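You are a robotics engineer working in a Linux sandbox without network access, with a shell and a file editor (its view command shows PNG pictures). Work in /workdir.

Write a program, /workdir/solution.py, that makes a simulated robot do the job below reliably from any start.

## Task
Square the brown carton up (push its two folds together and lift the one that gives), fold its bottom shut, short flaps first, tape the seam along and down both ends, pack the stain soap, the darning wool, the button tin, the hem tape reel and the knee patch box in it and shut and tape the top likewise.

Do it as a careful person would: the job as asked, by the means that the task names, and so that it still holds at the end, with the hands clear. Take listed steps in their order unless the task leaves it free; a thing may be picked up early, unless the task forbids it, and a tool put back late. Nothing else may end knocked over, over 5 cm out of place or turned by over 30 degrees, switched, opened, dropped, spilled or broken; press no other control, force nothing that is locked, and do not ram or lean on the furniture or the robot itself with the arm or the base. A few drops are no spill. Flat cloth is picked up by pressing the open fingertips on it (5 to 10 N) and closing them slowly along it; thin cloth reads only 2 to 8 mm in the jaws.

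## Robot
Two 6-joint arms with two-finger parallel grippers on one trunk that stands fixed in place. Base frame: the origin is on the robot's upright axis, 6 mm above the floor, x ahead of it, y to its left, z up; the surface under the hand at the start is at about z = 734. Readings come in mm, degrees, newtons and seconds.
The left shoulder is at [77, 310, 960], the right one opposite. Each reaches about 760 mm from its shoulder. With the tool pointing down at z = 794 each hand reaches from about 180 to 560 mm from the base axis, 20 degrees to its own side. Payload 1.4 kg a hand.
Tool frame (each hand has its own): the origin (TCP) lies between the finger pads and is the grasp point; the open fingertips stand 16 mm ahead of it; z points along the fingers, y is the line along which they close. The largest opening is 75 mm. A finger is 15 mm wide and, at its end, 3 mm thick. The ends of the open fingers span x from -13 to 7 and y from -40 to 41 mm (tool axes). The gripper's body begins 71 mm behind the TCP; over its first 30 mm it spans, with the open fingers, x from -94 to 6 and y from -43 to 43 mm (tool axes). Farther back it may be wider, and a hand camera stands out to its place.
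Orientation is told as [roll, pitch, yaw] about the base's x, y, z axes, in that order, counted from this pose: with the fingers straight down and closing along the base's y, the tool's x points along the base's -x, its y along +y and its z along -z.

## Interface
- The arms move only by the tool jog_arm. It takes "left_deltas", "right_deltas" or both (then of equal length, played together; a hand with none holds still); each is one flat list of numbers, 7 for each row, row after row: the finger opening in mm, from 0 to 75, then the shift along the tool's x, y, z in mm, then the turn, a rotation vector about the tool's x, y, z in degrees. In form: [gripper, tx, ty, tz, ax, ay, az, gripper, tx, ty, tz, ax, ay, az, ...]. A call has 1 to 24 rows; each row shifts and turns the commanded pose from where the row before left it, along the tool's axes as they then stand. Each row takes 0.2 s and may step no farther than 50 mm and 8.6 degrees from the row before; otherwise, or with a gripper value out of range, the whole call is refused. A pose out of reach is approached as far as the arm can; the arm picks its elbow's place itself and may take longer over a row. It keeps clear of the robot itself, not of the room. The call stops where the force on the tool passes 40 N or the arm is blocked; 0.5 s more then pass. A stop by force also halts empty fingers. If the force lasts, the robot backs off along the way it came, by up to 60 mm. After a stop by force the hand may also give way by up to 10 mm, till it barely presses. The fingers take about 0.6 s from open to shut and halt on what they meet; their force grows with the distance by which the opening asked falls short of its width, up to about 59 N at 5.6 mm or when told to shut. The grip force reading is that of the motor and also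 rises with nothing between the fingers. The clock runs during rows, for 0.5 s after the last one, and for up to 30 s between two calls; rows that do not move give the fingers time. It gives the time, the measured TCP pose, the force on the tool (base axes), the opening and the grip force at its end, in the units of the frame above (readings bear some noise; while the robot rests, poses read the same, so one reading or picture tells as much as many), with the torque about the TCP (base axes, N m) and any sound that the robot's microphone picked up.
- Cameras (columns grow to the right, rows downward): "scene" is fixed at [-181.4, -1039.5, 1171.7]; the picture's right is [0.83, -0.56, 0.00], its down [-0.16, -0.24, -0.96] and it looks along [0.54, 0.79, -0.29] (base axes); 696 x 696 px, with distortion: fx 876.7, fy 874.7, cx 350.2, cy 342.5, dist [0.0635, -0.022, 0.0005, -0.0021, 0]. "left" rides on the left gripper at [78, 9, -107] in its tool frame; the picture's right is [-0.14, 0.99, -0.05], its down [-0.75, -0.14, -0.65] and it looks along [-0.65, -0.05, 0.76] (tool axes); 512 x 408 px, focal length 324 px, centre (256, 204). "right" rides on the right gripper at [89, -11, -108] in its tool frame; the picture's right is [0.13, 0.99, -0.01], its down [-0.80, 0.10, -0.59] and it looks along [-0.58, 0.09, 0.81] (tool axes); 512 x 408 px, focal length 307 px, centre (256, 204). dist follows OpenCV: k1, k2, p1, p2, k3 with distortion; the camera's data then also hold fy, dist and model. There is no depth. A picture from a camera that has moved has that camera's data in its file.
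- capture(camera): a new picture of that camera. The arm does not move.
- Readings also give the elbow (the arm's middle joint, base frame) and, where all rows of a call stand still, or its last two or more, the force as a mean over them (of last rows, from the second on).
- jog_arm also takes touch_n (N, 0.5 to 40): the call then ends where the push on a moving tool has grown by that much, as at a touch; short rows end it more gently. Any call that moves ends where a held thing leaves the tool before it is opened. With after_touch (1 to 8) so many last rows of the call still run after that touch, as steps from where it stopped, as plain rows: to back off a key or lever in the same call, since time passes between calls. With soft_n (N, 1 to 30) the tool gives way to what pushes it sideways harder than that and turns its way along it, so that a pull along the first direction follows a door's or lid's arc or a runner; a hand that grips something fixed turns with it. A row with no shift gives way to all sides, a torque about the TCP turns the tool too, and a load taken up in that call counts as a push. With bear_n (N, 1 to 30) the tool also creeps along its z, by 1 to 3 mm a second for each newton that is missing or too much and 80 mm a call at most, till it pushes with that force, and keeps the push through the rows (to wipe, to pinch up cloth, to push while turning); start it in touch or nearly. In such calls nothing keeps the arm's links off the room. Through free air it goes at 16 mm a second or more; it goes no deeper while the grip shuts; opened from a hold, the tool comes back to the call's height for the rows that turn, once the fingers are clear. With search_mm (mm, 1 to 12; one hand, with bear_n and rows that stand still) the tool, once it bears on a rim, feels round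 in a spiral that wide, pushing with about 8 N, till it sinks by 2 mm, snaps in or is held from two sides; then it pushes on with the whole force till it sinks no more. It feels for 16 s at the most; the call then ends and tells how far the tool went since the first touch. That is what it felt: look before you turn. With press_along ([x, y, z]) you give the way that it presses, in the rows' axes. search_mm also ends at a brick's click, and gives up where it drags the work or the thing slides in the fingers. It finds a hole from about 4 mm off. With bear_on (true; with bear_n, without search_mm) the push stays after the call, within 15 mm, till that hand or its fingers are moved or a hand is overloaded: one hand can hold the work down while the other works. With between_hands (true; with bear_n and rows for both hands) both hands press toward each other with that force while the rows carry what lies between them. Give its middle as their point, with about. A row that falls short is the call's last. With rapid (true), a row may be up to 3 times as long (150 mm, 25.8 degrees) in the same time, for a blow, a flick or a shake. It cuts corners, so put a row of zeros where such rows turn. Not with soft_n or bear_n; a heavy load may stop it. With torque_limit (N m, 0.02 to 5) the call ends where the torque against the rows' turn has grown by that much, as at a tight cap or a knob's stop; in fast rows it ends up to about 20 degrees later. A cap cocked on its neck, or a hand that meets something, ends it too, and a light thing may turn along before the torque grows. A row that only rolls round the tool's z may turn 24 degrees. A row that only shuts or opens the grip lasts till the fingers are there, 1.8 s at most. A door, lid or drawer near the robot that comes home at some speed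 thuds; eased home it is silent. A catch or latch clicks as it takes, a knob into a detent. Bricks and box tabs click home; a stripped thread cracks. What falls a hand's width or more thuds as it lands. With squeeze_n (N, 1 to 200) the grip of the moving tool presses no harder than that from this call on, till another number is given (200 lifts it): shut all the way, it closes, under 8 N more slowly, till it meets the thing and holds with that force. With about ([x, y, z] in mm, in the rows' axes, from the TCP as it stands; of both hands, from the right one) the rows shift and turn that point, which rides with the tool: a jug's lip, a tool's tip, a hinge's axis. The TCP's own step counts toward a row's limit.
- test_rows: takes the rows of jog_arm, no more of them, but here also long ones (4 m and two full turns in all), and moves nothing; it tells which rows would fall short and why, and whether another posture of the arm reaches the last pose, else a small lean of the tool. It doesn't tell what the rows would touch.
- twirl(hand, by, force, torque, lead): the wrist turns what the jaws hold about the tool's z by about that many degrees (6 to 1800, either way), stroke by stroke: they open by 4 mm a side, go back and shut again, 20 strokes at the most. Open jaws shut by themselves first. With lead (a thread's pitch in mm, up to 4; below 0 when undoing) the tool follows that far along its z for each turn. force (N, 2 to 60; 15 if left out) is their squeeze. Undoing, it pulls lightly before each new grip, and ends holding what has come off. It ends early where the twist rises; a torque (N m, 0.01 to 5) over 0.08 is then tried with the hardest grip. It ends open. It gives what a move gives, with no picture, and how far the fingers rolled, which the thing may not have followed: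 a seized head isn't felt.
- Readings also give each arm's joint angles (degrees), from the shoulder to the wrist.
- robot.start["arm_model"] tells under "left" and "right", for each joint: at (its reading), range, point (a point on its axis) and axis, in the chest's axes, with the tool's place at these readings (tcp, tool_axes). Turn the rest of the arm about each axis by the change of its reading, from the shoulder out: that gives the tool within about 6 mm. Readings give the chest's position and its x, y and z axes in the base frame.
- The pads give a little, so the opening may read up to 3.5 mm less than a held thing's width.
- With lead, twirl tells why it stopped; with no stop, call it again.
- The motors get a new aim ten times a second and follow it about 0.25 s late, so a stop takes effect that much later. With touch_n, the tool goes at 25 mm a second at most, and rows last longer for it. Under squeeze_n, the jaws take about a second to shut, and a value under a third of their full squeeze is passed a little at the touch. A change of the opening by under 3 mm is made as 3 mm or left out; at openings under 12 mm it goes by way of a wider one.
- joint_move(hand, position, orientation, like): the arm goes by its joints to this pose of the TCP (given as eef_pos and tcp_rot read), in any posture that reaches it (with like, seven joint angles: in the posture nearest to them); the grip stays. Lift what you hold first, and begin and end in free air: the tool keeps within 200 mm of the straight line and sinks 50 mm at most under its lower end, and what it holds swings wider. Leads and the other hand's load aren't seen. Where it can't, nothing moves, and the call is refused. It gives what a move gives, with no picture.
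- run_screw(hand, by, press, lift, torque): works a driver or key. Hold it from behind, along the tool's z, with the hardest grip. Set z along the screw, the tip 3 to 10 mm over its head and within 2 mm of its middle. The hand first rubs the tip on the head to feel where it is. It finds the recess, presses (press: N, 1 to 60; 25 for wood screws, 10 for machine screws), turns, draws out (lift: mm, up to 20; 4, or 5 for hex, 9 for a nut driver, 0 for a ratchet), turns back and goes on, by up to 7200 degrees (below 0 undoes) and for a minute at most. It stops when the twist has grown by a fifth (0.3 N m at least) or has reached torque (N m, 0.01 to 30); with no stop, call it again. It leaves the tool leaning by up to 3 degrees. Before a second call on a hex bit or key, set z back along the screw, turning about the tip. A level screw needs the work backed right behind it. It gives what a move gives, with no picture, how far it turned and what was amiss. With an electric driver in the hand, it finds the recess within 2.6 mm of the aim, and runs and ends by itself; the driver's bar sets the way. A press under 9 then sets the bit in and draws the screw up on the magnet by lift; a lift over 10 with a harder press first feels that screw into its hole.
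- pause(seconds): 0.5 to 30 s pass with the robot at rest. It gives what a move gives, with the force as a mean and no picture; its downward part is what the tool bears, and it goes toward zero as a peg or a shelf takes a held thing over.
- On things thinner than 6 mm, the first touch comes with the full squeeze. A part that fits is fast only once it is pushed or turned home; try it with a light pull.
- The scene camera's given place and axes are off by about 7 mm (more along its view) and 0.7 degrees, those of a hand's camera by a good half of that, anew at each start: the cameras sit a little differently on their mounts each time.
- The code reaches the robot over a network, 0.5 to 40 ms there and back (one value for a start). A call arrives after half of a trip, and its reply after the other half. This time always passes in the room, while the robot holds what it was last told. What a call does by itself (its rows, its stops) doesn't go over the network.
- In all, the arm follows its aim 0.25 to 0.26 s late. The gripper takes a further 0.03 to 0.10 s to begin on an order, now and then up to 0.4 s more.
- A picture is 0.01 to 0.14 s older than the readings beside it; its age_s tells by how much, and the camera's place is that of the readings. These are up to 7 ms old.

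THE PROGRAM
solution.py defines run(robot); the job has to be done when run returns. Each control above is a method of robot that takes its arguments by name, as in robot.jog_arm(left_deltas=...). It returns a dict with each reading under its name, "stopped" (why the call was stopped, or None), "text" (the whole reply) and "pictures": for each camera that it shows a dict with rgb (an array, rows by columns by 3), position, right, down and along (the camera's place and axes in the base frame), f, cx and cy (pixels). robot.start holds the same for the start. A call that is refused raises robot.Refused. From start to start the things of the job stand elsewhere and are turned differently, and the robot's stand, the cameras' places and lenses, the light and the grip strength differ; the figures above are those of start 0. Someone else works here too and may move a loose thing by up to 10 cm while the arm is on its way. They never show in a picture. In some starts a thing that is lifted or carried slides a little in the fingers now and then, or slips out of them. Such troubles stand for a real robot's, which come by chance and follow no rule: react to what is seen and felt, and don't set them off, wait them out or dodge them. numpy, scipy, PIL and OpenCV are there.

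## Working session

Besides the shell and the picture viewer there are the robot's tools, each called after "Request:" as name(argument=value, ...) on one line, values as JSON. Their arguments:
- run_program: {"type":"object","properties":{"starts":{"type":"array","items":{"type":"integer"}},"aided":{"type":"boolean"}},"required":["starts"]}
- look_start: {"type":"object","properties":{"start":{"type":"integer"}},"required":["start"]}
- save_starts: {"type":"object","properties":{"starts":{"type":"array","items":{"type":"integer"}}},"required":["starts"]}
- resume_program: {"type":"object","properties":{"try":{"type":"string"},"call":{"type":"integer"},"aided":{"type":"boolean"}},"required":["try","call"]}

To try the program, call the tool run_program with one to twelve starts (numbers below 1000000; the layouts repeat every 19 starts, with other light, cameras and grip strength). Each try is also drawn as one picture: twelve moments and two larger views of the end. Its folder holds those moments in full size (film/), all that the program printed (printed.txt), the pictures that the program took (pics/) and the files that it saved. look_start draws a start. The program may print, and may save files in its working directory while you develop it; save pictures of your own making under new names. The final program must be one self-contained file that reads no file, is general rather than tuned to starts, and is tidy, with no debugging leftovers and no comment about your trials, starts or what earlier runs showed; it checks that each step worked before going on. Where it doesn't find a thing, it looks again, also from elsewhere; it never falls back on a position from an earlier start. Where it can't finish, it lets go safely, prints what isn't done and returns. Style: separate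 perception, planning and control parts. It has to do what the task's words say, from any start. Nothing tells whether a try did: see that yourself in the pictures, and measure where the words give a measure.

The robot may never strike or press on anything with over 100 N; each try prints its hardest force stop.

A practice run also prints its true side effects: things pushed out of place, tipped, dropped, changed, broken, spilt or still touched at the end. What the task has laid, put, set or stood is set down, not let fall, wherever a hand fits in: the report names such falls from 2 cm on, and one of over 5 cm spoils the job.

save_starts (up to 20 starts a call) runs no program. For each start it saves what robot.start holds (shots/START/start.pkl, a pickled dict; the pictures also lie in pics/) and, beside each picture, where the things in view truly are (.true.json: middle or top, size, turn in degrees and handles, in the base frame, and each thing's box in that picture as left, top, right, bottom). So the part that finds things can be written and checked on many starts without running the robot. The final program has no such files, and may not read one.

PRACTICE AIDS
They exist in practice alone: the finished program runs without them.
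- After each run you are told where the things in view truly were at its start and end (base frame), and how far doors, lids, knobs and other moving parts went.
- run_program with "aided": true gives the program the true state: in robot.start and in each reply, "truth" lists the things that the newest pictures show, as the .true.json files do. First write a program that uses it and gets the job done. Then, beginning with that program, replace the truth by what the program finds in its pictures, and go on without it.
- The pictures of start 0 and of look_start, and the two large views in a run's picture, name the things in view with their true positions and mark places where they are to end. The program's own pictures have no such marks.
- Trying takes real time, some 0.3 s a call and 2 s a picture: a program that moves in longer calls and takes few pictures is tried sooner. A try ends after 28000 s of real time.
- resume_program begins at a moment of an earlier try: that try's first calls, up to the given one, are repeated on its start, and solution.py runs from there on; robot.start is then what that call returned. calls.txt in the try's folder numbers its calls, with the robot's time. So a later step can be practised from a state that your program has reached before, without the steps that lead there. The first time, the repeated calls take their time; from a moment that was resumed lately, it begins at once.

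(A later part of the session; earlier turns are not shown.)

```bash
cd /workdir && cat src/55_plans.py
```

```text
# ============================================================== planning: looking

PARKED = {'left': vec(5, -20, 10, 70, 0, 0), 'right': vec(-25, -20, 10, 70, 0, 0)}
TABLE_AT_MOST = 770
PAST_FINGERS = 10       # how far from the middle of a picture its open part lies
WHOLE_FINGERS, BUT_TIPS, BUT_PADS = 20, 0, -30


def room(scene, hand, opening, keep=WHOLE_FINGERS, without=None):
    """Space of a hand at work, without the carton; keep tells how much of the fingers must stay clear."""
    balls = hand_balls(hand, opening)
    return Space(hand, balls[balls[:, 2] < keep], scene.floor, scene.blocks(without))


def settle(score, spread, start, what, at_least=-6, **search):
    x, best = best_of(score, spread, np.array(start, float), **search)
    if best < at_least:
        raise Trouble(f'no posture was found to {what}')
    return x


def pointing(azimuth, pitch, roll=0):
    return turn('z', azimuth) @ turn('y', 90 + pitch) @ turn('z', roll)


def unseen_space(hand):
    """What is safe before anything has been seen: well above the table and near the robot."""
    return Space(hand, hand_balls(hand, 75), TABLE_AT_MOST + 80, [Block(shift(900, 0, 900), vec(260, 900, 500))])


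def survey_postures(space, mount, start, count, seed):
    """Postures as unlike as can be from which the camera sees the table, in a short order."""
    hand = space.hand
    q = np.random.default_rng(seed).uniform((-55, -35, -50, -30, -60, -100), (55, 50, 45, 82, 60, 100), (12000, 6))
    camera = forward(hand, q) @ mount
    sight = axis(camera @ turn('x', PAST_FINGERS), 'z')
    distance = (place(camera)[:, 2] - TABLE_AT_MOST) / np.maximum(-sight[:, 2], .01)
    seen = place(camera) + distance[:, None] * sight
    fit = ((distance < 480) & (sight[:, 2] < -.5) & (np.abs(seen[:, 0] - 530) < 140) & (place(camera)[:, 0] > 150)
           & (np.abs(seen[:, 1] - (0 if hand == 'left' else -230)) < (220 if hand == 'left' else 340)))
    q = q[fit]
    q = q[space.clearance(q) > 40]
    chosen = [q[0]]
    while len(chosen) < count:
        chosen.append(q[norm((q[:, None] - chosen) / q.std(0)).min(1).argmax()])
    ordered = [start]
    while chosen:
        ordered.append(chosen.pop(np.abs(chosen - ordered[-1]).sum(1).argmin()))
    return forward(hand, np.array(ordered[1:]))


def plan_look(space, mount, target, azimuth, elevation, distance, present):
    """Tool pose that shows the target past the fingers from about that direction; the present one if it will do."""
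    def tool(x):
        sight = shift(target) @ pointing(180 + x[..., 0], x[..., 1], x[..., 2]) @ shift(0, 0, -x[..., 3])
        return sight @ turn('x', -PAST_FINGERS) @ inv(mount)

    def score(x):
        off = (x[:, [0, 1, 3]] - (azimuth, elevation, distance)) / (12 / cos(elevation), 8, distance / 12)
        return space.ease(tool(x), 20) - (off**2).sum(1) - np.abs(inverse(space.hand, tool(x))[:, 5]) / 30

    starts = [(azimuth, elevation, roll, distance) for roll in range(0, 360, 45)]
    best = tool(settle(score, (20, 10, 25, 30), starts, 'look', -25, rounds=6))
    facing = unit(apply(inv(present @ mount @ turn('x', PAST_FINGERS)), target))[2] > cos(8)
    return present if facing and norm(place(present @ mount) - place(best @ mount)) < distance / 5 else best


def way_out(space, pose, direction, steps):
    """Poses, one after another, that draw the fingertips away in a direction, turning the hand as needed."""
    way = [pose]
    for step in steps:
        def moved(x, tip=apply(way[-1], TIP), step=step):
            return shift(tip + step * direction + x[..., :3]) @ spin(x[..., 3:]) @ shift(-tip) @ way[-1]

        def score(x):
            cost = .15 * norm(x[:, :3]) + .2 * norm(x[:, 3:]) + np.abs(x[:, :3] @ direction)
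            return space.ease(moved(x), 10) - cost

        way.append(moved(best_of(score, vec(1, 1, 1, .5, .5, .5) * step / 5, rounds=6, count=80)[0]))
    return np.array(way)


# ============================================================== planning: the carton

FORK, WIDE_FORK = 45, 70
LEDGE_CORNER = vec(5, -3, 16)
OUTER_TIP, INNER_TIP = TIP - Y * WIDE_FORK / 2, TIP + Y * (FORK / 2 + 1.5)
DOWN = frame(0 * Z, -Z, -Y)
PLANTED_TO = 50


def plan_ledge(scene):
    """The left fingertips beside the strip of the lower long flap that the upper layer leaves bare."""
    space = room(scene, 'left', 0, BUT_PADS).besides([*scene.carton.blocks(), Block(BODY[0].pose, BODY[0].half + 10)])

    def tool(x, y, z):
        return scene.carton.left_fold @ shift(124, y, z) @ pointing(*x.T) @ shift(-LEDGE_CORNER)

    def score(x):
        ease = space.least(tool(x, -136, 0), tool(x, -128, 4), enough=5)
        return ease - np.abs(x - (14, 42, 90)) @ (.08, .15, .3) - over(8, x[:, 0])

    x = settle(score, (10, 6, 5), (14, 42, 90), 'hold the flat carton down', -15)
    return lambda y, z: tool(x, y, z)


def plan_lift(scene):
    """The right hand's outer finger as a ramp under the right fold, near the held flap."""
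    space = room(scene, 'right', WIDE_FORK, BUT_PADS)

    def tool(x, corner, out=0, up=0):
        at = shift(LENGTH + (WIDTH - 3) * cos(corner) + out, -100, 1.5 + (WIDTH - 3) * sin(corner) + up)
        return scene.carton.left_fold @ at @ turn('y', x[..., 0]) @ DOWN @ turn('y', x[..., 1]) @ shift(-OUTER_TIP)

    def score(x):
        return space.least(tool(x[:, None], vec(0, 20, 50), 16, 6), enough=8) - np.abs(x - (35, 0)) @ (.3, .2)

    x = settle(score, (10, 10), (35, 0), 'lift the fold')
    return lambda *where: tool(x, *where)


def plan_squaring(scene):
    """Both hands on the folds, as functions of the corner's angle.

    The left fingertips first stand on the table as a stop. They would jam if they slid on it,
    so they rise up the wall before the carton is slid into the open.
    """
    carton, start = scene.carton, scene.carton.left_fold @ shift(-6, 0, 0)
    rising, sliding, there = np.maximum(PLANTED_TO + vec(0, 12, 46), carton.corner + vec(0, 6, 25))
    nearby = corners_of([block for name in (TRAY, *GOODS) for block in scene.things[name].blocks()])
    for slide in range(50 * (carton.corner < 45), 131, 20):
        goal = shift(490, min(start[1, 3] - slide, -40), start[2, 3]) @ turn('z', -86)
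        if block_distance(nearby, carton.lying(goal, 135).blocks()).min() > 40:
            break

    def fold(corner):
        return between(start, goal, np.interp(corner, (sliding, there), (0, 1)))

    def left(x, corner, out=0, up=0):
        lean = np.maximum(x[..., 0], np.interp(corner, (60, 104), (12, 50)))
        risen = np.interp(corner, (rising, sliding), (0, 14))
        at = fold(corner) @ shift(risen * cos(corner) - 3 - out, 0, risen * sin(corner) + 1 + up)
        return at @ turn('y', -lean) @ DOWN @ turn('y', x[..., 1]) @ shift(-TIP)

    def right(x, corner, out=0, up=0):
        behind = (FORK + 1.5) / cos(20) - np.interp(corner, (0, 100, 135), (0, 3, 12))
        at = fold(corner) @ shift(LENGTH + WIDTH * cos(corner) + out - behind, 0, 2 * BOARD + WIDTH * sin(corner) + up)
        return at @ turn('y', 20) @ DOWN @ turn('y', x[..., 1]) @ shift(-INNER_TIP)

    def choose(hand, tool, opening, last):
        space = room(scene, hand, opening, BUT_PADS)
        corners = np.linspace(carton.corner, last, 6)
        x = settle(lambda x: space.least(tool(x[:, None], corners), tool(x, corners[0], .8 * opening))
                   - np.abs(x - (12, 0)) @ (.2, .1), (10, 20), (12, 0), 'push the folds together', rounds=5)
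        return lambda *where: tool(x, *where)

    return choose('left', left, 0, 108), choose('right', right, FORK, 138), fold, carton.lying(goal, 82)


def plan_standing(scene):
    """Way in, and way of the right hand that stands the carton up by its upper long flap, over the far edge."""
    carton = scene.carton
    stood = scene.standing(carton, *scene.sideways)
    edge = shift(apply(inv(carton.pose) @ carton.flap(3, lower=True), (0, 0, FLAP)))
    raised = np.arange(0, 91, 6.)
    course = between(level(carton.pose @ edge), level(stood.pose @ edge), np.interp(raised, (0, 60), (0, 1)))
    lift = shift(0, 0, np.interp(raised, (0, 10, 55, 63), (0, 14, 14, -2)))
    rolling = carton.moved(lift @ course @ turn('x', 90 - raised) @ inv(edge))
    space = room(scene, 'right', 20)

    def pinch(x, roll):
        return shift(x[..., 2], 0, 42) @ turn('y', 180 + x[..., 3]) @ turn('z', roll) @ shift(-TIP)

    def way(x, roll):
        bend = x[..., 0] + (x[..., 1] - x[..., 0]) * np.interp(raised, (0, 60, 90), (0, .42, 1))
        return rolling.flap(1, bend) @ pinch(x, roll)

    def score(x):
        cost = np.abs(x[:, :4] - (-15, 0, -10, 0)) @ (.15, .6, .2, .1)
        return space.least(way(x[:, None], 180 * (x[:, 4:] > 0))[:, ::3], enough=8) - cost + 8

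    x = settle(score, (8, 5, 5, 10, 1), (-28, 8, -10, 0, 0), 'stand the carton up')
    poses = way(x, 180 * (x[4] > 0))
    astride = shift(apply(carton.flap(1), (x[2], 0, 58)) - place(poses[0])) @ poses[0]
    lying = room(scene, 'right', 60).besides(carton.blocks())
    return way_out(lying, astride, axis(carton.pose, 'z'), (25, 25))[::-1], poses, stood


PINCHED_TO, PRESSED_TO, TUCKED_TO = 57, 125, 149


def fold_gap(angle):
    return np.interp(angle, (PINCHED_TO, PINCHED_TO + 1, PINCHED_TO + 20), (3, 15, 40))


def plan_fold(scene, k):
    """The right hand on a short flap, by the flap's angle: it pinches first, then presses with one finger."""
    carton = scene.carton
    pinched, pressed = np.linspace(carton.upper[k], PINCHED_TO, 3), np.linspace(PINCHED_TO + 8, PRESSED_TO, 5)
    shut, apart = (room(scene, 'right', opening, BUT_TIPS).besides(carton.blocks([k])) for opening in (4, 40))
    flap = replace(room(scene, 'right', 40, BUT_PADS), blocks=[carton.flap_block(k, pressed)])
    usual = np.r_[0, 0, -PINCHED_TO * axis(carton.flap(k), 'x'), 0]

    def tool(x, angle, out=0, turned_as=None):
        turned_as = angle if turned_as is None else turned_as + 0 * angle
        side = np.where(x[..., 5] > 0, 1, -1)
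        axes = carton.flap(k, np.minimum(turned_as, PINCHED_TO)) @ turn('y', 180 + x[..., 1])
        axes = axes @ turn('z', 90 - 90 * side)
        axes = spin(x[..., 2:5] * np.interp(turned_as, (PINCHED_TO, 110), (0, 1))[..., None]) @ axes
        at = place(carton.flap(k, angle) @ shift(x[..., 0], 1.5, 58 + out))
        return shift(at - place(axes)) @ axes @ shift(-TIP) @ shift(0, -side * fold_gap(turned_as) / 2, 0)

    def score(x):
        late = tool(x[:, None], pressed)
        ease = np.min([shut.least(tool(x[:, None], pinched)), apart.least(late, tool(x, pinched[0], 30)),
                       2 * flap.least(late)], 0)
        return ease - np.abs(x[:, :2]) @ (.02, .03) - over(np.abs(x[:, 0]), 45) - .02 * norm((x - usual)[:, 2:5])

    x = settle(score, (25, 25, 15, 15, 25, 1), usual, 'fold a short flap', rounds=9)
    return lambda *where, **more: tool(x, *where, **more)


def tuck_gap(angle):
    return np.interp(angle, (100, 135, TUCKED_TO), (75, 60, 34))


def plan_tuck(scene, k):
    """The right hand astride a short flap and its wall, one fingertip on the flap, by the flap's angle."""
    carton = scene.carton
    space = room(scene, 'right', 68, BUT_TIPS)
    space = space.besides([part(j) for j in LONG for part in (carton.flap_block, carton.wall_block)])

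    def tool(x, angle, off=0):
        axes = carton.flap(k, 90 + TUCKED_TO / 2 + x[..., 2])
        at = place(carton.flap(k, angle) @ shift(x[..., 0], BOARD / 2, 57)) + vec(0, 0, off)
        return (shift(at - place(axes)) @ axes @ shift(0, -tuck_gap(angle) / 2, 0)
                @ turn('y', x[..., 1]) @ turn('z', 180 * (x[..., 3] > 0)) @ shift(-TIP))

    def score(x):
        ease = space.least(tool(x[:, None], vec(80, 110, 135), vec(20, 0, 0)))
        return ease - np.abs(x[:, :2]).sum(1) * .02 - .03 * x[:, 2]**2

    x = settle(score, (20, 20, 5, 1), (0, 0, 0, 0), 'crease a short flap', rounds=6)
    return lambda *where: tool(x, *where)


def plan_slide(scene, x, y, yaw):
    """Way in, and way of the right hand that slides the standing carton by a long flap to a place and heading."""
    carton, start = scene.carton, place(scene.carton.pose)
    least = wrap(yaw - heading(carton.pose), 180)
    s = np.linspace(0, 1, 9)

    def option(k, by):
        space = room(scene, 'right', 40, BUT_TIPS).besides(carton.blocks([k]))
        course = shift(start + s[:, None] * (vec(x, y, start[2]) - start)) @ turn('z', by * s) @ shift(-start)

        def pinch(p, out=0):
            at = carton.flap(k, carton.upper[k] + p[..., 2]) @ shift(p[..., 0], 0, 50 + out)
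            return at @ turn('y', 180 + p[..., 1]) @ turn('z', 180 * (p[..., 3] > 0)) @ shift(-TIP)

        def score(p):
            on_the_way = joint_room(inverse('right', course[::2] @ pinch(p[:, None], 35 * s[::2]**4))).min(1) - 3
            cost = np.abs(p[:, :2]).sum(1) * .03 + .02 * p[:, 2]**2 + over(np.abs(p[:, 0]), 70) + abs(by) / 40
            return np.minimum(space.least(pinch(p), pinch(p, 35)), on_the_way) - cost

        p, best = best_of(score, (30, 25, 4, 1), rounds=5)
        return best, np.array([pinch(p, 35), pinch(p)]), course @ pinch(p), carton.moved(course[-1] @ carton.pose)

    turns = (least, least - 180 * np.sign(least)) if abs(least) > 60 else (least,)
    best, *plan = max((option(k, by) for k in LONG for by in turns), key=lambda found: found[0])
    if best < -10:
        raise Trouble('no posture was found to slide the carton')
    return plan


def side_flaps(carton):
    """The long flap on each hand's side."""
    return dict(zip(HANDS, sorted(LONG, key=lambda k: -carton.wall(k)[1, 3])))


BROKEN_AT, BROKEN_REST, SPRUNG_BACK = 52, 27, 52


def plan_breaking(scene, k):
    """The right hand pinching a long flap, by the flap's angle."""
    carton = scene.carton
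    shut, apart = (room(scene, 'right', opening, BUT_TIPS).besides(carton.blocks([k])) for opening in (4, 40))

    def tool(x, angle, out=0):
        at = carton.flap(k, angle) @ shift(x[..., 0], 0, 56 + out)
        return at @ turn('y', 180 + x[..., 1]) @ turn('z', 180 * (x[..., 2] > 0)) @ shift(-TIP)

    def score(x):
        bent = shut.least(tool(x[:, None], np.linspace(carton.upper[k], BROKEN_AT, 3)), enough=8)
        ease = np.minimum(bent, apart.least(tool(x[:, None], vec(carton.upper[k], BROKEN_REST), 40)))
        return ease - .02 * np.abs(x[:, :2]).sum(1) - over(np.abs(x[:, 0]), 65)

    x = settle(score, (20, 20, 1), np.outer((-1, 0, 1), (50, 65, 0)), 'bend a long flap')
    return lambda *where: tool(x, *where)


def plan_long_flap(scene, hand):
    """Shut fingertips on the outside of this hand's long flap, by the flap's angle."""
    carton = scene.carton
    k, angles = side_flaps(carton)[hand], np.linspace(0, 90, 4)
    outward = axis(carton.wall(k), 'y')
    far_half = Block(frame(place(carton.pose) - 300 * outward, outward, Z), vec(900, 900, 300))
    space = room(scene, hand, 0, BUT_TIPS).besides([far_half, *carton.blocks([k])])
    flap = replace(space, blocks=[carton.flap_block(k, angles)])

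    def tool(x, angle, off=0):
        at = shift(place(carton.flap(k, angle) @ shift(0, BOARD / 2 + 1 + off, 60)))
        return at @ spin(x[..., :3]) @ frame(0 * Z, -outward - Z, -Z) @ turn('z', x[..., 3]) @ shift(-TIP)

    def score(x):
        poses = tool(x[:, None], angles)
        return np.minimum(space.least(poses, tool(x, 0, 25), enough=15), 1.5 * flap.least(poses)) - .03 * norm(x[:, :3])

    x = settle(score, (20, 20, 20, 60), (0, 0, 0, 0), 'fold a long flap')
    return lambda *where: tool(x, *where)


def plan_turning_over(scene):
    """Course of an axle through the long walls and the centre of weight, and the hands at its ends.

    Only the pads grip, not the fingers' slick backs, so one hand must always be square to its wall:
    the left one at first, and the right one when the left has to rise clear of the goods.
    """
    carton, (x, y, yaw) = scene.carton, scene.upturned
    leftward = axis(carton.wall(side_flaps(carton)['left']), 'y')
    start = frame(apply(carton.pose, (0, 0, -14)), Z, np.cross(leftward, Z))
    end = shift(x, y, scene.floor + 14 + (HEIGHT + BOARD) / 2) @ turn('z', yaw)
    by = 45 + wrap(135 - atan2(*axis(inv(start) @ carton.pose, 'z')[::2]))
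    share = np.clip(np.arange(-3, 11) / 6, 0, 1)
    course = between(start, end, share)
    course[:, 2, 3] = np.interp(range(14), (0, 3, 9, 13),
                                (start[2, 3], scene.floor + 195, scene.floor + 170, end[2, 3]))
    checked = [0, 3, 5, 7, 9, 11, 12, 13]

    def grip(hand, side, shifting, duty):
        space = room(scene, hand, 0, BUT_PADS)
        inward = -side * axis(course[checked], 'y') - .05 * Z

        def tool(p, k, off=0):
            tilt = p[..., :2] + p[..., 3:] * np.interp(k, *shifting)[..., None]
            at = course[k] @ shift(0, side * (WIDTH / 2 + BOARD + 2 + off), 0)
            return at @ pointing(tilt[..., 0] - 90 * side, tilt[..., 1], p[..., 2] - side * by * share[k]) @ shift(-TIP)

        def score(p):
            poses = tool(p[:, None], checked)
            edgewise, flatwise = ((axis(poses, name) * inward).sum(-1) for name in 'xy')
            skew = np.max([np.abs(flatwise), .03 - edgewise, edgewise - .35], 0)
            ease = space.least(poses, tool(p[:, None], [0, 13], 25), enough=8)
            return ease - skew**2 @ duty - over(skew, .5).max(1) * 60 - .03 * norm(p[:, 3:])

        starts = [(0, 8, roll, 0, 5) for roll in range(0, 360, 60)]
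        p = settle(score, (10, 6, 30, 8, 10), starts, 'turn the carton over', -10, rounds=9)
        return lambda *where: tool(p, *where)

    tools = {'left': grip('left', 1, ((10, 11, 12, 13), (0, .1, .5, 1)), (90, 90, 90, 90, 90, 90, 10, 3)),
             'right': grip('right', -1, ((3, 9), (0, 1)), (2, 2, 2, 2, 30, 60, 90, 90))}
    return course, tools, carton.moved(end @ turn('y', by) @ inv(start) @ carton.pose)


# ============================================================== planning: taping

GUN_GRIP = shift(-50, HANDLE[1], -5) @ turn('y', 150)
OFF_END = LENGTH / 2 + BOARD + ROLLER_RADIUS

# The roller's course in the lid's frame: along, up, the gun's lean, the force on the carton and
# the direction in which tape is drawn, if it is. It goes round the corners in the air.
Roll = namedtuple('Roll', 'along up lean press draw', defaults=(None,))
READY = Roll(-142, -5, 24, 0)
UP_FAR_END = [Roll(-138, -49, 20, 0), Roll(-OFF_END, -49, 19, 1), Roll(-OFF_END, -48, 19, 5.5),
              *(Roll(-OFF_END, up, 19, 5.5, 90) for up in (-42, -31, -20)), Roll(-OFF_END, -10, 21, 5, 90)]
ROUND_CORNER = [Roll(-OFF_END, 5, 23, 0, 90), Roll(-120, 24, 26, 0, 80), Roll(-103, 27, 28, 0, 45),
                Roll(-97, 12, 30, 2, 0), Roll(-95, 12, 30, 8, 0)]
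ONTO_LID = [Roll(-83, 12, 32, 9, 0), Roll(-70, 12, 34, 9, 0), Roll(-70, 12, 34, 9)]
ALONG_SEAM = [Roll(along, 12, 40 + along / 12, 9, 0) for along in (-55, -30, 0, 30, 60, 85, 100)]
DOWN_NEAR_END = [Roll(106, 12, 50, 6, 0), Roll(120, 12, 50, 0, 0), Roll(134, 4, 50, 0, -30), Roll(135, -8, 50, 0, -60),
                 Roll(OFF_END, -12, 50, 2, -90), Roll(OFF_END, -15, 50, 5.5, -90), Roll(OFF_END, -28, 50, 5.5, -90),
                 Roll(OFF_END, -40, 49, 5.5, -90)]
CUTTING = [Roll(OFF_END, up, lean, 5.5, -90) for up, lean in ((-50, 48), (-54, 41), (-56, 34), (-58, 26), (-59, 18))]
AWAY = [Roll(145, 10, 42, 0), Roll(100, 60, 42, 0)]


def gun_at(lid, roll, skew=(0, 0)):
    """The gun at a point of its course; skew is its turn off the seam's line at the far and at the near end."""
    turned = np.dot(skew, .5 + vec(-.5, .5) * roll.along / OFF_END)
    roller = lid @ shift(roll.along, 0, roll.up) @ turn('z', turned)
    return roller @ turn('y', roll.lean) @ frame(0 * Z, Y, -Z) @ shift(-ROLLER)


def taping_ease(scene, lids, skews=(0, 0), grip=GUN_GRIP):
    """For each lid or skew, the least ease of the left arm on the lid and of the right arm on its way over it."""
    space = Space('right', np.r_[hand_balls('right', 20), Thing(GUN, inv(grip)).balls()], scene.floor, [scene.backdrop])
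    extremes = READY, *UP_FAR_END[::5], ROUND_CORNER[1], ALONG_SEAM[-1], *DOWN_NEAR_END[3::3], *CUTTING[::4]
    right = space.least(*(gun_at(lids, roll, skews) @ grip for roll in extremes))
    return np.minimum(right, joint_room(inverse('left', shift(18 * Z) @ beside_seam(lids))) - 3)


def plan_skew(scene, grip=GUN_GRIP):
    """The least skew with which the gun gets well along the whole seam, and how good that is."""
    skews = np.array(list(product(range(-5, 6), repeat=2)))
    scores = np.minimum(taping_ease(scene, scene.carton.lid, skews, grip), 5) - np.abs(skews).sum(1)
    return skews[scores.argmax()], scores.max()


def plan_taping_place(scene):
    """Place and heading of the carton at which the gun gets all along the seam."""
    tray = scene.things[TRAY].blocks()

    def score(x):
        spot = shift(x[:, 0], x[:, 1], scene.carton.pose[2, 3])
        cartons = [scene.carton.moved(spot @ shift(short * X) @ turn('z', x[:, 2] + astray))
                   for short, astray in ((0, 0), (0, -2), (0, 2), (-18, 0))]
        foot = corners_of(cartons[0].blocks()[:4]) * (1 - Z) + scene.floor * Z
        ease = np.min([taping_ease(scene, carton.lid) for carton in cartons], 0)
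        return ease - over(30, block_distance(foot, tray).min(1)) - over(np.abs(x[:, 1] + 165), 30) * .1

    return settle(score, (20, 20, 5), (475, scene.upturned[1], 175), 'tape the carton', -15)


def plan_straddle(scene):
    """The left hand with a fingertip on each long flap, and its opening, by the flaps' angle."""
    carton, gun = scene.carton, Thing(GUN, gun_at(scene.carton.lid, ONTO_LID[-1]))
    angles = np.linspace(min(carton.upper[1], carton.upper[3]), 90, 3)
    space = room(scene, 'left', 40, BUT_PADS)
    space = space.besides(carton.blocks(range(4)) + [carton.flap_block(k, angles) for k in LONG] + gun.blocks())
    right_arm = arm_balls('right', inverse('right', gun.pose @ GUN_GRIP), hand_balls('right', gun.width))
    taping = replace(space, blocks=[], other=right_arm)

    def tool(x, angle, up=0):
        height = 67 * cos(angle) + BOARD / 2 * (sin(angle) - 1) + up
        return carton.lid @ shift(0, 0, height) @ pointing(180 + x[..., 0], x[..., 1]) @ shift(-TIP)

    def score(x):
        ease = np.minimum(space.least(tool(x[:, None], angles), enough=15), taping.ease(tool(x, 90)))
        return ease - .15 * np.abs(x[:, 0])

    x = settle(score, (10, 10), (-30, 35), 'hold the long flaps down', rounds=6)

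    def opening(angle):
        return np.minimum((WIDTH + BOARD * (1 + cos(angle)) - 134 * sin(angle)) / cos(x[0]), 75)

    return lambda *where: tool(x, *where), opening


def beside_seam(lid):
    """The left fingertips on the lid, clear of the passing gun."""
    return lid @ shift(-40, -58, 0) @ pointing(125, 40) @ shift(-TIP)


# ============================================================== planning: the goods

Pick = namedtuple('Pick', 'hand way grip opening strained', defaults=(False,))

# Places along the carton, across it away from the robot, and above its floor. What stands tall is in the middle,
# where the short flaps pass it as they are creased.
SLOTS = {'stain soap': (-11, 31, 0), 'darning wool': (-7, -32, 0), 'button tin': (70, 20, 0),
         'hem tape reel': (-5, -33, 40), 'knee patch box': (-6, 33, 28)}
OUT_OF_CARTON = 25, 25, 30, 40, 40, 40


def grip_on(thing, tilt):
    """The tool in a thing's frame, tilted about the line along which it closes."""
    return shift(0, 0, abs(thing.half[2] - 14)) @ turn('y', 180 + tilt) @ shift(2, 0, -9)


def wide_opening(thing):
    return min(max(thing.width + 18, 55), 75)


def plan_way_up(scene, hand, thing, tool):
    """A hand's way up from a lying thing."""
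    return way_out(room(scene, hand, wide_opening(thing), BUT_PADS, thing.name), tool, Z, (35, 45))


def resting(thing, lean, tip):
    """A thing's pose, counted from its place at rest, when it stands tilted on an edge."""
    return shift(0, 0, thing.half[1] * np.abs(sin(lean)) + thing.half[0] * np.abs(sin(tip))) @ spin(vec(lean, tip, 0))


def plan_putting_back(scene, hand, held):
    """The way up from where a held thing lay; it is set down tilted or turned only if the arm needs that."""
    def tool(x):
        there = scene.things[held.name].pose @ turn('z', x[..., 2])
        return there @ resting(held, x[..., 0], x[..., 1]) @ inv(held.pose)

    x = best_of(lambda x: np.minimum(joint_room(inverse(hand, tool(x))), 2) - .2 * np.abs(x).sum(1), (4, 4, 6))[0]
    return plan_way_up(scene, hand, held, tool(x))


def stretch(hand, tools):
    """How far the elbow is opened beyond where the arm moves true."""
    return over(-inverse(hand, tools)[..., 2], 28)


def plan_pick(scene, hand, thing, tilt=None):
    """How a hand takes a thing, with that tilt if one is given and as wide as there is room; None if it cannot."""
    def grip(x):
        spun = x[..., 2] if thing.round else 180 * np.round(x[..., 2] / 180)
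        return turn('z', spun), grip_on(thing, x[..., 0] if tilt is None else tilt + 0 * x[..., 0])

    def tool(x):
        spun, held = grip(x)
        return thing.pose @ spun @ turn('x', x[..., 1]) @ held

    def score(space, x):
        cost = np.abs(x[:, :2]) @ (.03, .25) + over(np.abs(x[:, :2]), (35, 12)).sum(1) + .12 * stretch(hand, tool(x))
        return space.least(tool(x), shift(0, 0, 30) @ tool(x), enough=6) - cost

    for spare, needed in ((26, 1), (20, 0), (15, -3)):
        opening = min(thing.width + spare, 75)
        space = room(scene, hand, opening, without=thing.name).besides(scene.carton.blocks())
        space.floor -= 10
        space.blocks = [block for block in space.blocks if block.paint != 'wood']
        x, best = best_of(partial(score, space), (15, 6, 120))
        if space.ease(tool(x)) > needed and best > -10:
            strained = stretch(hand, tool(x)) > 12 or abs(x[1]) > 6
            way = way_out(space, tool(x), Z, OUT_OF_CARTON if scene.holds(thing) else (35, 40))
            return Pick(hand, way, grip(x)[1], opening, strained and not scene.holds(thing))
    return None


def stowing_tilt(thing):
    """The tilt of the grip at which the hand fits in the carton over a thing's place."""
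    return (7 - SLOTS[thing.name][0]) / 1.77


def plan_stowing(scene, held):
    """The right hand's way from the held thing's place in the carton up into the open."""
    carton, (along, across, up) = scene.carton, SLOTS[held.name]
    bottom = carton.pose @ turn('z', 180 * (carton.pose[0, 1] < 0)) @ shift(0, 0, 6 - HEIGHT / 2)
    slot = bottom @ shift(along, across, up + held.half[2])
    shaft = [Block(block.pose @ shift(0, 60, 0), block.half + (0, 60, 0))
             for k in range(4) for block in (carton.wall_block(k), carton.flap_block(k))]
    space = replace(room(scene, 'right', held.width, BUT_TIPS), blocks=shaft)
    beside = [block for block in scene.blocks(held.name) if block.pose[2, 3] + block.half[2] > slot[2, 3]]
    balls = held.balls()

    def tool(x):
        return slot @ shift(x[..., 2], x[..., 3], 0) @ resting(held, x[..., 0], x[..., 1]) @ inv(held.pose)

    def score(x):
        free = (block_distance(apply(tool(x), balls[:, :3]), beside) - balls[:, 3]).min(1)
        cost = .1 * np.abs(x).sum(1) + over(np.abs(x), (10, 10, 10, 5)).sum(1)
        return space.least(tool(x), enough=10) - over(9, free) - cost

    x = settle(score, (6, 3, 4, 3), (0, 0, 0, 0), f'put the {held.name} in the carton', -15, rounds=7)
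    return way_out(space, tool(x), Z, OUT_OF_CARTON)


def plan_handing_on(scene, thing, tilt):
    """The left hand's pick, and its way up from a free place where it can leave the thing for the right one."""
    tray, pick = scene.things[TRAY], plan_pick(scene, 'left', thing)
    if pick is None:
        raise Trouble(f'the {thing.name} is out of reach')
    others = [block for block in scene.blocks(thing.name) if block.paint != 'wood'] + scene.carton.blocks()
    left, right = (Space(hand, hand_balls(hand, 72), scene.floor - 10, others) for hand in HANDS)
    footprint = list(product((-1, -.5, 0, .5, 1), (-1, 0, 1), [0])) * thing.half

    def spot(x):
        flat = shift(x[..., 0], x[..., 1], 0) @ turn('z', x[..., 2])
        outside = (np.abs(apply(inv(tray.pose) @ flat, CORNERS * thing.half)[..., :2]) - tray.half[:2]).max(-1)
        on_tray = outside.max(-1) < 0
        margin = np.where(on_tray, 8 - outside.max(-1), outside.min(-1))
        return shift(0, 0, scene.floor + on_tray * 2 * tray.half[2] + thing.half[2]) @ flat, margin

    def giving(x):
        return spot(x)[0] @ resting(thing, x[..., 3], x[..., 4]) @ pick.grip

    def score(x):
        there, margin = spot(x)
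        grips = [there @ turn('z', spun) @ grip_on(thing, tilt) for spun in (0, 180)]
        taking = [right.least(tools, enough=10) - .3 * stretch('right', tools) for tools in grips]
        free = block_distance(apply(there, footprint), others).min(1) - 8
        ease = np.min([left.least(giving(x)), np.max(taking, 0), margin, free], 0)
        return ease - over(350, x[:, 0]) - .3 * np.abs(x[:, 3:]).sum(1) - .1 * stretch('left', giving(x))

    x = settle(score, (70, 70, 120, 3, 3), (420, 10, 0, 0, 0), f'hand the {thing.name} on', -4, count=1000)
    return pick, way_out(left, giving(x), Z, (35, 40))
```

```bash
cd /workdir && cat src/75_bench.py src/90_job.py
```

```text
# ============================================================== control: getting about and looking

VANTAGES = ({'left': (115, 40, 500), 'right': (-135, 48, 420)}, {'left': (140, 55, 420), 'right': (-175, 55, 420)},
            {'left': (90, 35, 420), 'right': (-100, 45, 420)})


class Moved(Trouble):
    """A thing is no longer where a move was planned for."""


class Bench(Motion):
    """Moves the arms round what is known of the scene, and looks to keep that knowledge fresh."""

    def __init__(self, robot):
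        super().__init__(robot)
        self.left, self.right = self.arms.values()
        self.scene = None
        self.at_work = ()
        self.wary = True

    @property
    def carried(self):
        return [block for arm in self.arms.values() if arm.held for block in arm.load.blocks()]

    def space(self, hand, opening=None):
        arm = self.arms[hand]
        if self.scene is None:
            return replace(unseen_space(hand), other=self.other_arm(hand))
        blocks = self.scene.blocks(arm.held and arm.held.name) + self.scene.carton.blocks()
        return Space(hand, arm.balls(arm.gap if opening is None else opening), self.scene.floor, blocks,
                     self.other_arm(hand))

    def make_room(self, hand, poses, margin):
        """Park the other arm if it is idle and in the way of these poses."""
        other = self.arms[OTHER[hand]]
        space, q = replace(self.space(hand), floor=0, blocks=[]), inverse(hand, poses)
        in_the_way = np.any(space.clearance(q) < np.minimum(replace(space, other=None).clearance(q), margin))
        if in_the_way and other.hand not in self.at_work and not other.push.any():
            self.park(other.hand)

    def move(self, hand, poses=None, opening=None, push=None, **timing):
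        if poses is not None:
            self.make_room(hand, poses, 18)
        self.play({hand: Move(poses, opening, push)}, **timing)

    def go(self, hand, goal, opening=None):
        self.make_room(hand, goal, 25)
        self.travel(self.space(hand, opening), goal, opening)

    def park(self, hand):
        self.travel(self.space(hand), forward(hand, PARKED[hand]))

    def back_off(self):
        """Stop pushing, let go of the carton and draw the hands out of whatever they are in."""
        self.at_work = HANDS
        for hand, arm in self.arms.items():
            arm.point, pressing = TIP, arm.push[2] < -12
            if arm.emptied:
                self.scene.things[arm.held.name] = self.scene.resting(arm.load)
                arm.held, arm.weight = None, 0
            if norm(arm.miss) > 12:
                arm.restart_aim()
            with suppress(Trouble):
                if arm.pinching or arm.push.any():
                    self.move(hand, opening=30 if arm.pinching else None, push=0 * Z, rows=4)
                arm.pinching = False
                if self.space(hand).clearance(arm.joints) < 10:
                    direction = Z if arm.held or pressing else unit(.3 * Z - axis(arm.aim, 'z'))
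                    self.move(hand, way_out(self.space(hand), arm.aim, direction, (20, 20, 20))[1:], pace=14)
        self.at_work = ()

    def survey(self):
        """Look at the table from many postures, to calibrate the arms and to find everything."""
        views = []
        for seed in range(3):
            for hand, arm in self.arms.items():
                self.park(OTHER[hand])
                for pose in survey_postures(self.space(hand), arm.mount, arm.joints, 14, seed):
                    self.go(hand, pose, 75)
                    views.append(self.view(hand))
            errors = calibrate(views)
            self.scene = errors and find_scene([view.corrected(errors[view.hand]) for view in views])
            if self.scene:
                for hand, arm in self.arms.items():
                    arm.correct(errors[hand])
                return
        raise Trouble('the things of the job were not found')

    def face(self, hand, target, azimuth, elevation, distance):
        """Turn a hand's camera on the target; a hand that is well placed for it stays where it is."""
        arm = self.arms[hand]
        space = replace(self.space(hand, 75), other=None)
        pose = plan_look(space, arm.mount, target, azimuth, elevation, distance, arm.aim)
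        if pose is not arm.aim:
            self.go(hand, pose, None if arm.held else 75)

    def watch(self):
        """Come clear of the carton and find it anew with both cameras."""
        guesses = self.scene.doubts or [self.scene.carton]
        target, views = place(guesses[0].pose), []
        self.back_off()
        for vantage in VANTAGES:
            for hand in reversed(HANDS):
                self.face(hand, target, *vantage[hand])
            views += [self.view(hand) for hand in HANDS]
            found = find_carton(views, self.scene, guesses, self.carried)
            if found:
                self.scene.carton, self.scene.doubts = found, []
                return found
        raise Trouble('the carton was not found')

    def locate(self, name):
        """Find a thing anew; a camera goes from place to place till it shows it."""
        thing, views = self.scene.things[name], []
        steeper, reach = (22, 32) if self.scene.holds(thing) else (0, 125)
        hand = 'left' if thing.pose[1, 3] > -100 else 'right'
        bearing = atan2(*(SHOULDER[hand] - place(thing.pose))[1::-1])
        for turned, elevation, distance in ((0, 65, 300), (40, 55, 380), (-40, 55, 380)):
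            self.face(hand, place(thing.pose), bearing + turned, elevation + steeper, distance)
            views.append(self.view(hand))
            found = find_thing(views, self.scene, thing, reach)
            if found:
                self.scene.things[name] = found
                return found
        raise Trouble(f'the {name} was not found')

    def glance(self, body, *hands, within=NOTICED):
        """See that a body is still there; a glance that a full look has just proved wrong is not heeded again."""
        wary, self.wary = self.wary, True
        seen = still_there([self.view(hand) for hand in hands], self.scene, body, self.carried) if wary else body
        if not seen or apart(seen, body) > within:
            self.wary = apart(body, self.watch() if body.name == CARTON else self.locate(body.name)) > NOTICED
            raise Moved(f'the {body.name} may have moved')
        return seen

    def check_grip(self, arm):
        """See whether what a hand holds has slid in its fingers."""
        seen = find_held([self.view(arm.hand)], arm.load)
        if seen:
            arm.held = seen.moved(inv(arm.pose) @ seen.pose)

    def approach(self, expected, **goals):
        """Bring hands to poses and openings beside the carton, and see that it is still there."""
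        for hand, (pose, opening) in goals.items():
            self.go(hand, pose, opening)
            self.at_work += (hand,)
        self.glance(self.scene.carton, *HANDS)
        self.scene.doubts = [expected, self.scene.carton]

    def pinch(self, hand):
        self.arms[hand].pinching = True
        self.move(hand, opening=0, rows=4, rest=2, squeeze_n=200)
        if not 1 < self.arms[hand].gap < 12:
            raise Trouble('the fingers missed the flap')

    def unpinch(self, hand, opening):
        self.move(hand, opening=opening, rows=2, rest=1)
        self.arms[hand].pinching = False

    def pursue(self, act, *details):
        """Begin a move anew as long as what it is aimed at turns out to have moved."""
        for _ in range(4):
            with suppress(Moved):
                return act(self, *details)
        raise Trouble('things keep moving')

    def attempt(self, act, *details):
        """Try a move on the carton and look at what came of it; tells whether the move ran to its end."""
        ended = False
        try:
            self.pursue(act, *details)
            ended = True
        except Trouble as trouble:
            print(f'Setback: {trouble}.')
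        self.watch()
        return ended

    def until(self, done, act, *details, tries=3):
        """Repeat a move till the carton is seen to be as wanted."""
        for _ in range(tries):
            if not done(self.scene.carton):
                self.attempt(act, *details)
        if not done(self.scene.carton):
            raise Trouble(f"could not {act.__name__.replace('_', ' ')}")
# ============================================================== the job

def square_up(bench):
    bench.until(lambda carton: carton.corner > 77, open_the_carton, tries=7)
    bench.until(lambda carton: carton.pose[2, 2] > .9, stand_the_carton_up)


def bring_to(bench, x, y, yaw):
    def there(carton):
        return norm(place(carton.pose)[:2] - (x, y)) < 22 and abs(wrap(heading(carton.pose) - yaw, 180)) < 8
    bench.until(there, slide_the_carton, x, y, yaw)


def line_up_for_taping(bench):
    """Slide the carton to where the gun gets along its seam; after each try, a little more skew will do."""
    for least in (2, 1, -1, -3, -5, -7):
        if plan_skew(bench.scene)[1] > least:
            return
        bench.attempt(slide_the_carton, *plan_taping_place(bench.scene))
    raise Trouble('the carton does not stand where it can be taped')


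def fold_shut(bench):
    scene = bench.scene
    for _ in range(3):
        for k in SHORT:
            bring_to(bench, *scene.sideways)
            bench.until(lambda carton, k=k: carton.upper[k] > 60, fold_a_short_flap, k)
        for k in reversed(SHORT):
            bring_to(bench, *scene.sideways)
            bench.attempt(crease_a_short_flap, k)
            bench.until(lambda carton, k=k: carton.upper[k] > 80, crease_a_short_flap, k)
        line_up_for_taping(bench)
        for k in LONG:
            bench.until(lambda carton, k=k: carton.upper[k] > 17, break_a_long_crease, k)
        bench.attempt(fold_the_long_flaps)
        if min(scene.carton.upper) > 35:
            return
    raise Trouble('the long flaps do not fold')


def tape(bench):
    for _ in range(3):
        drawn = bench.attempt(tape_the_seam)
        if bench.right.held:
            raise Trouble('the gun could not be laid down')
        if drawn and bench.scene.carton.taped:
            return
    raise Trouble('the tape does not hold')


def turn_over(bench):
    scene = bench.scene
    bench.until(lambda carton: carton.pose[2, 2] < -.9, turn_the_carton_over)
    scene.carton = scene.carton.other_end()


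def pack_all(bench):
    scene = bench.scene
    bring_to(bench, *scene.sideways)
    for name in GOODS:
        for content_with in 6 * [scene.packed] + 8 * [scene.holds]:
            try:
                bench.pursue(pack, name)
            except Trouble as trouble:
                print(f'Setback: {trouble}.')
                take_stock(bench)
            if content_with(scene.things[name]) and not (bench.left.held or bench.right.held):
                break
        else:
            raise Trouble(f'the {name} is not in the carton')
    bench.watch()


STEPS = (('find the things', Bench.survey), ('square the carton up', square_up),
         ('fold the bottom shut', fold_shut), ('tape the bottom', tape), ('turn the carton over', turn_over),
         ('pack the goods', pack_all), ('fold the top shut', fold_shut), ('tape the top', tape))


def run(robot):
    bench = Bench(robot)
    for k, (_, step) in enumerate(STEPS):
        try:
            step(bench)
        except Trouble as trouble:
            print(f"Not done: {', '.join(what for what, _ in STEPS[k:])} ({trouble}).")
            bench.back_off()
            for arm in bench.arms.values():
                put_back(bench, arm)
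            break
    else:
        print('The carton is packed and sealed.')
    for hand in HANDS:
        with suppress(Trouble):
            bench.park(hand)
```

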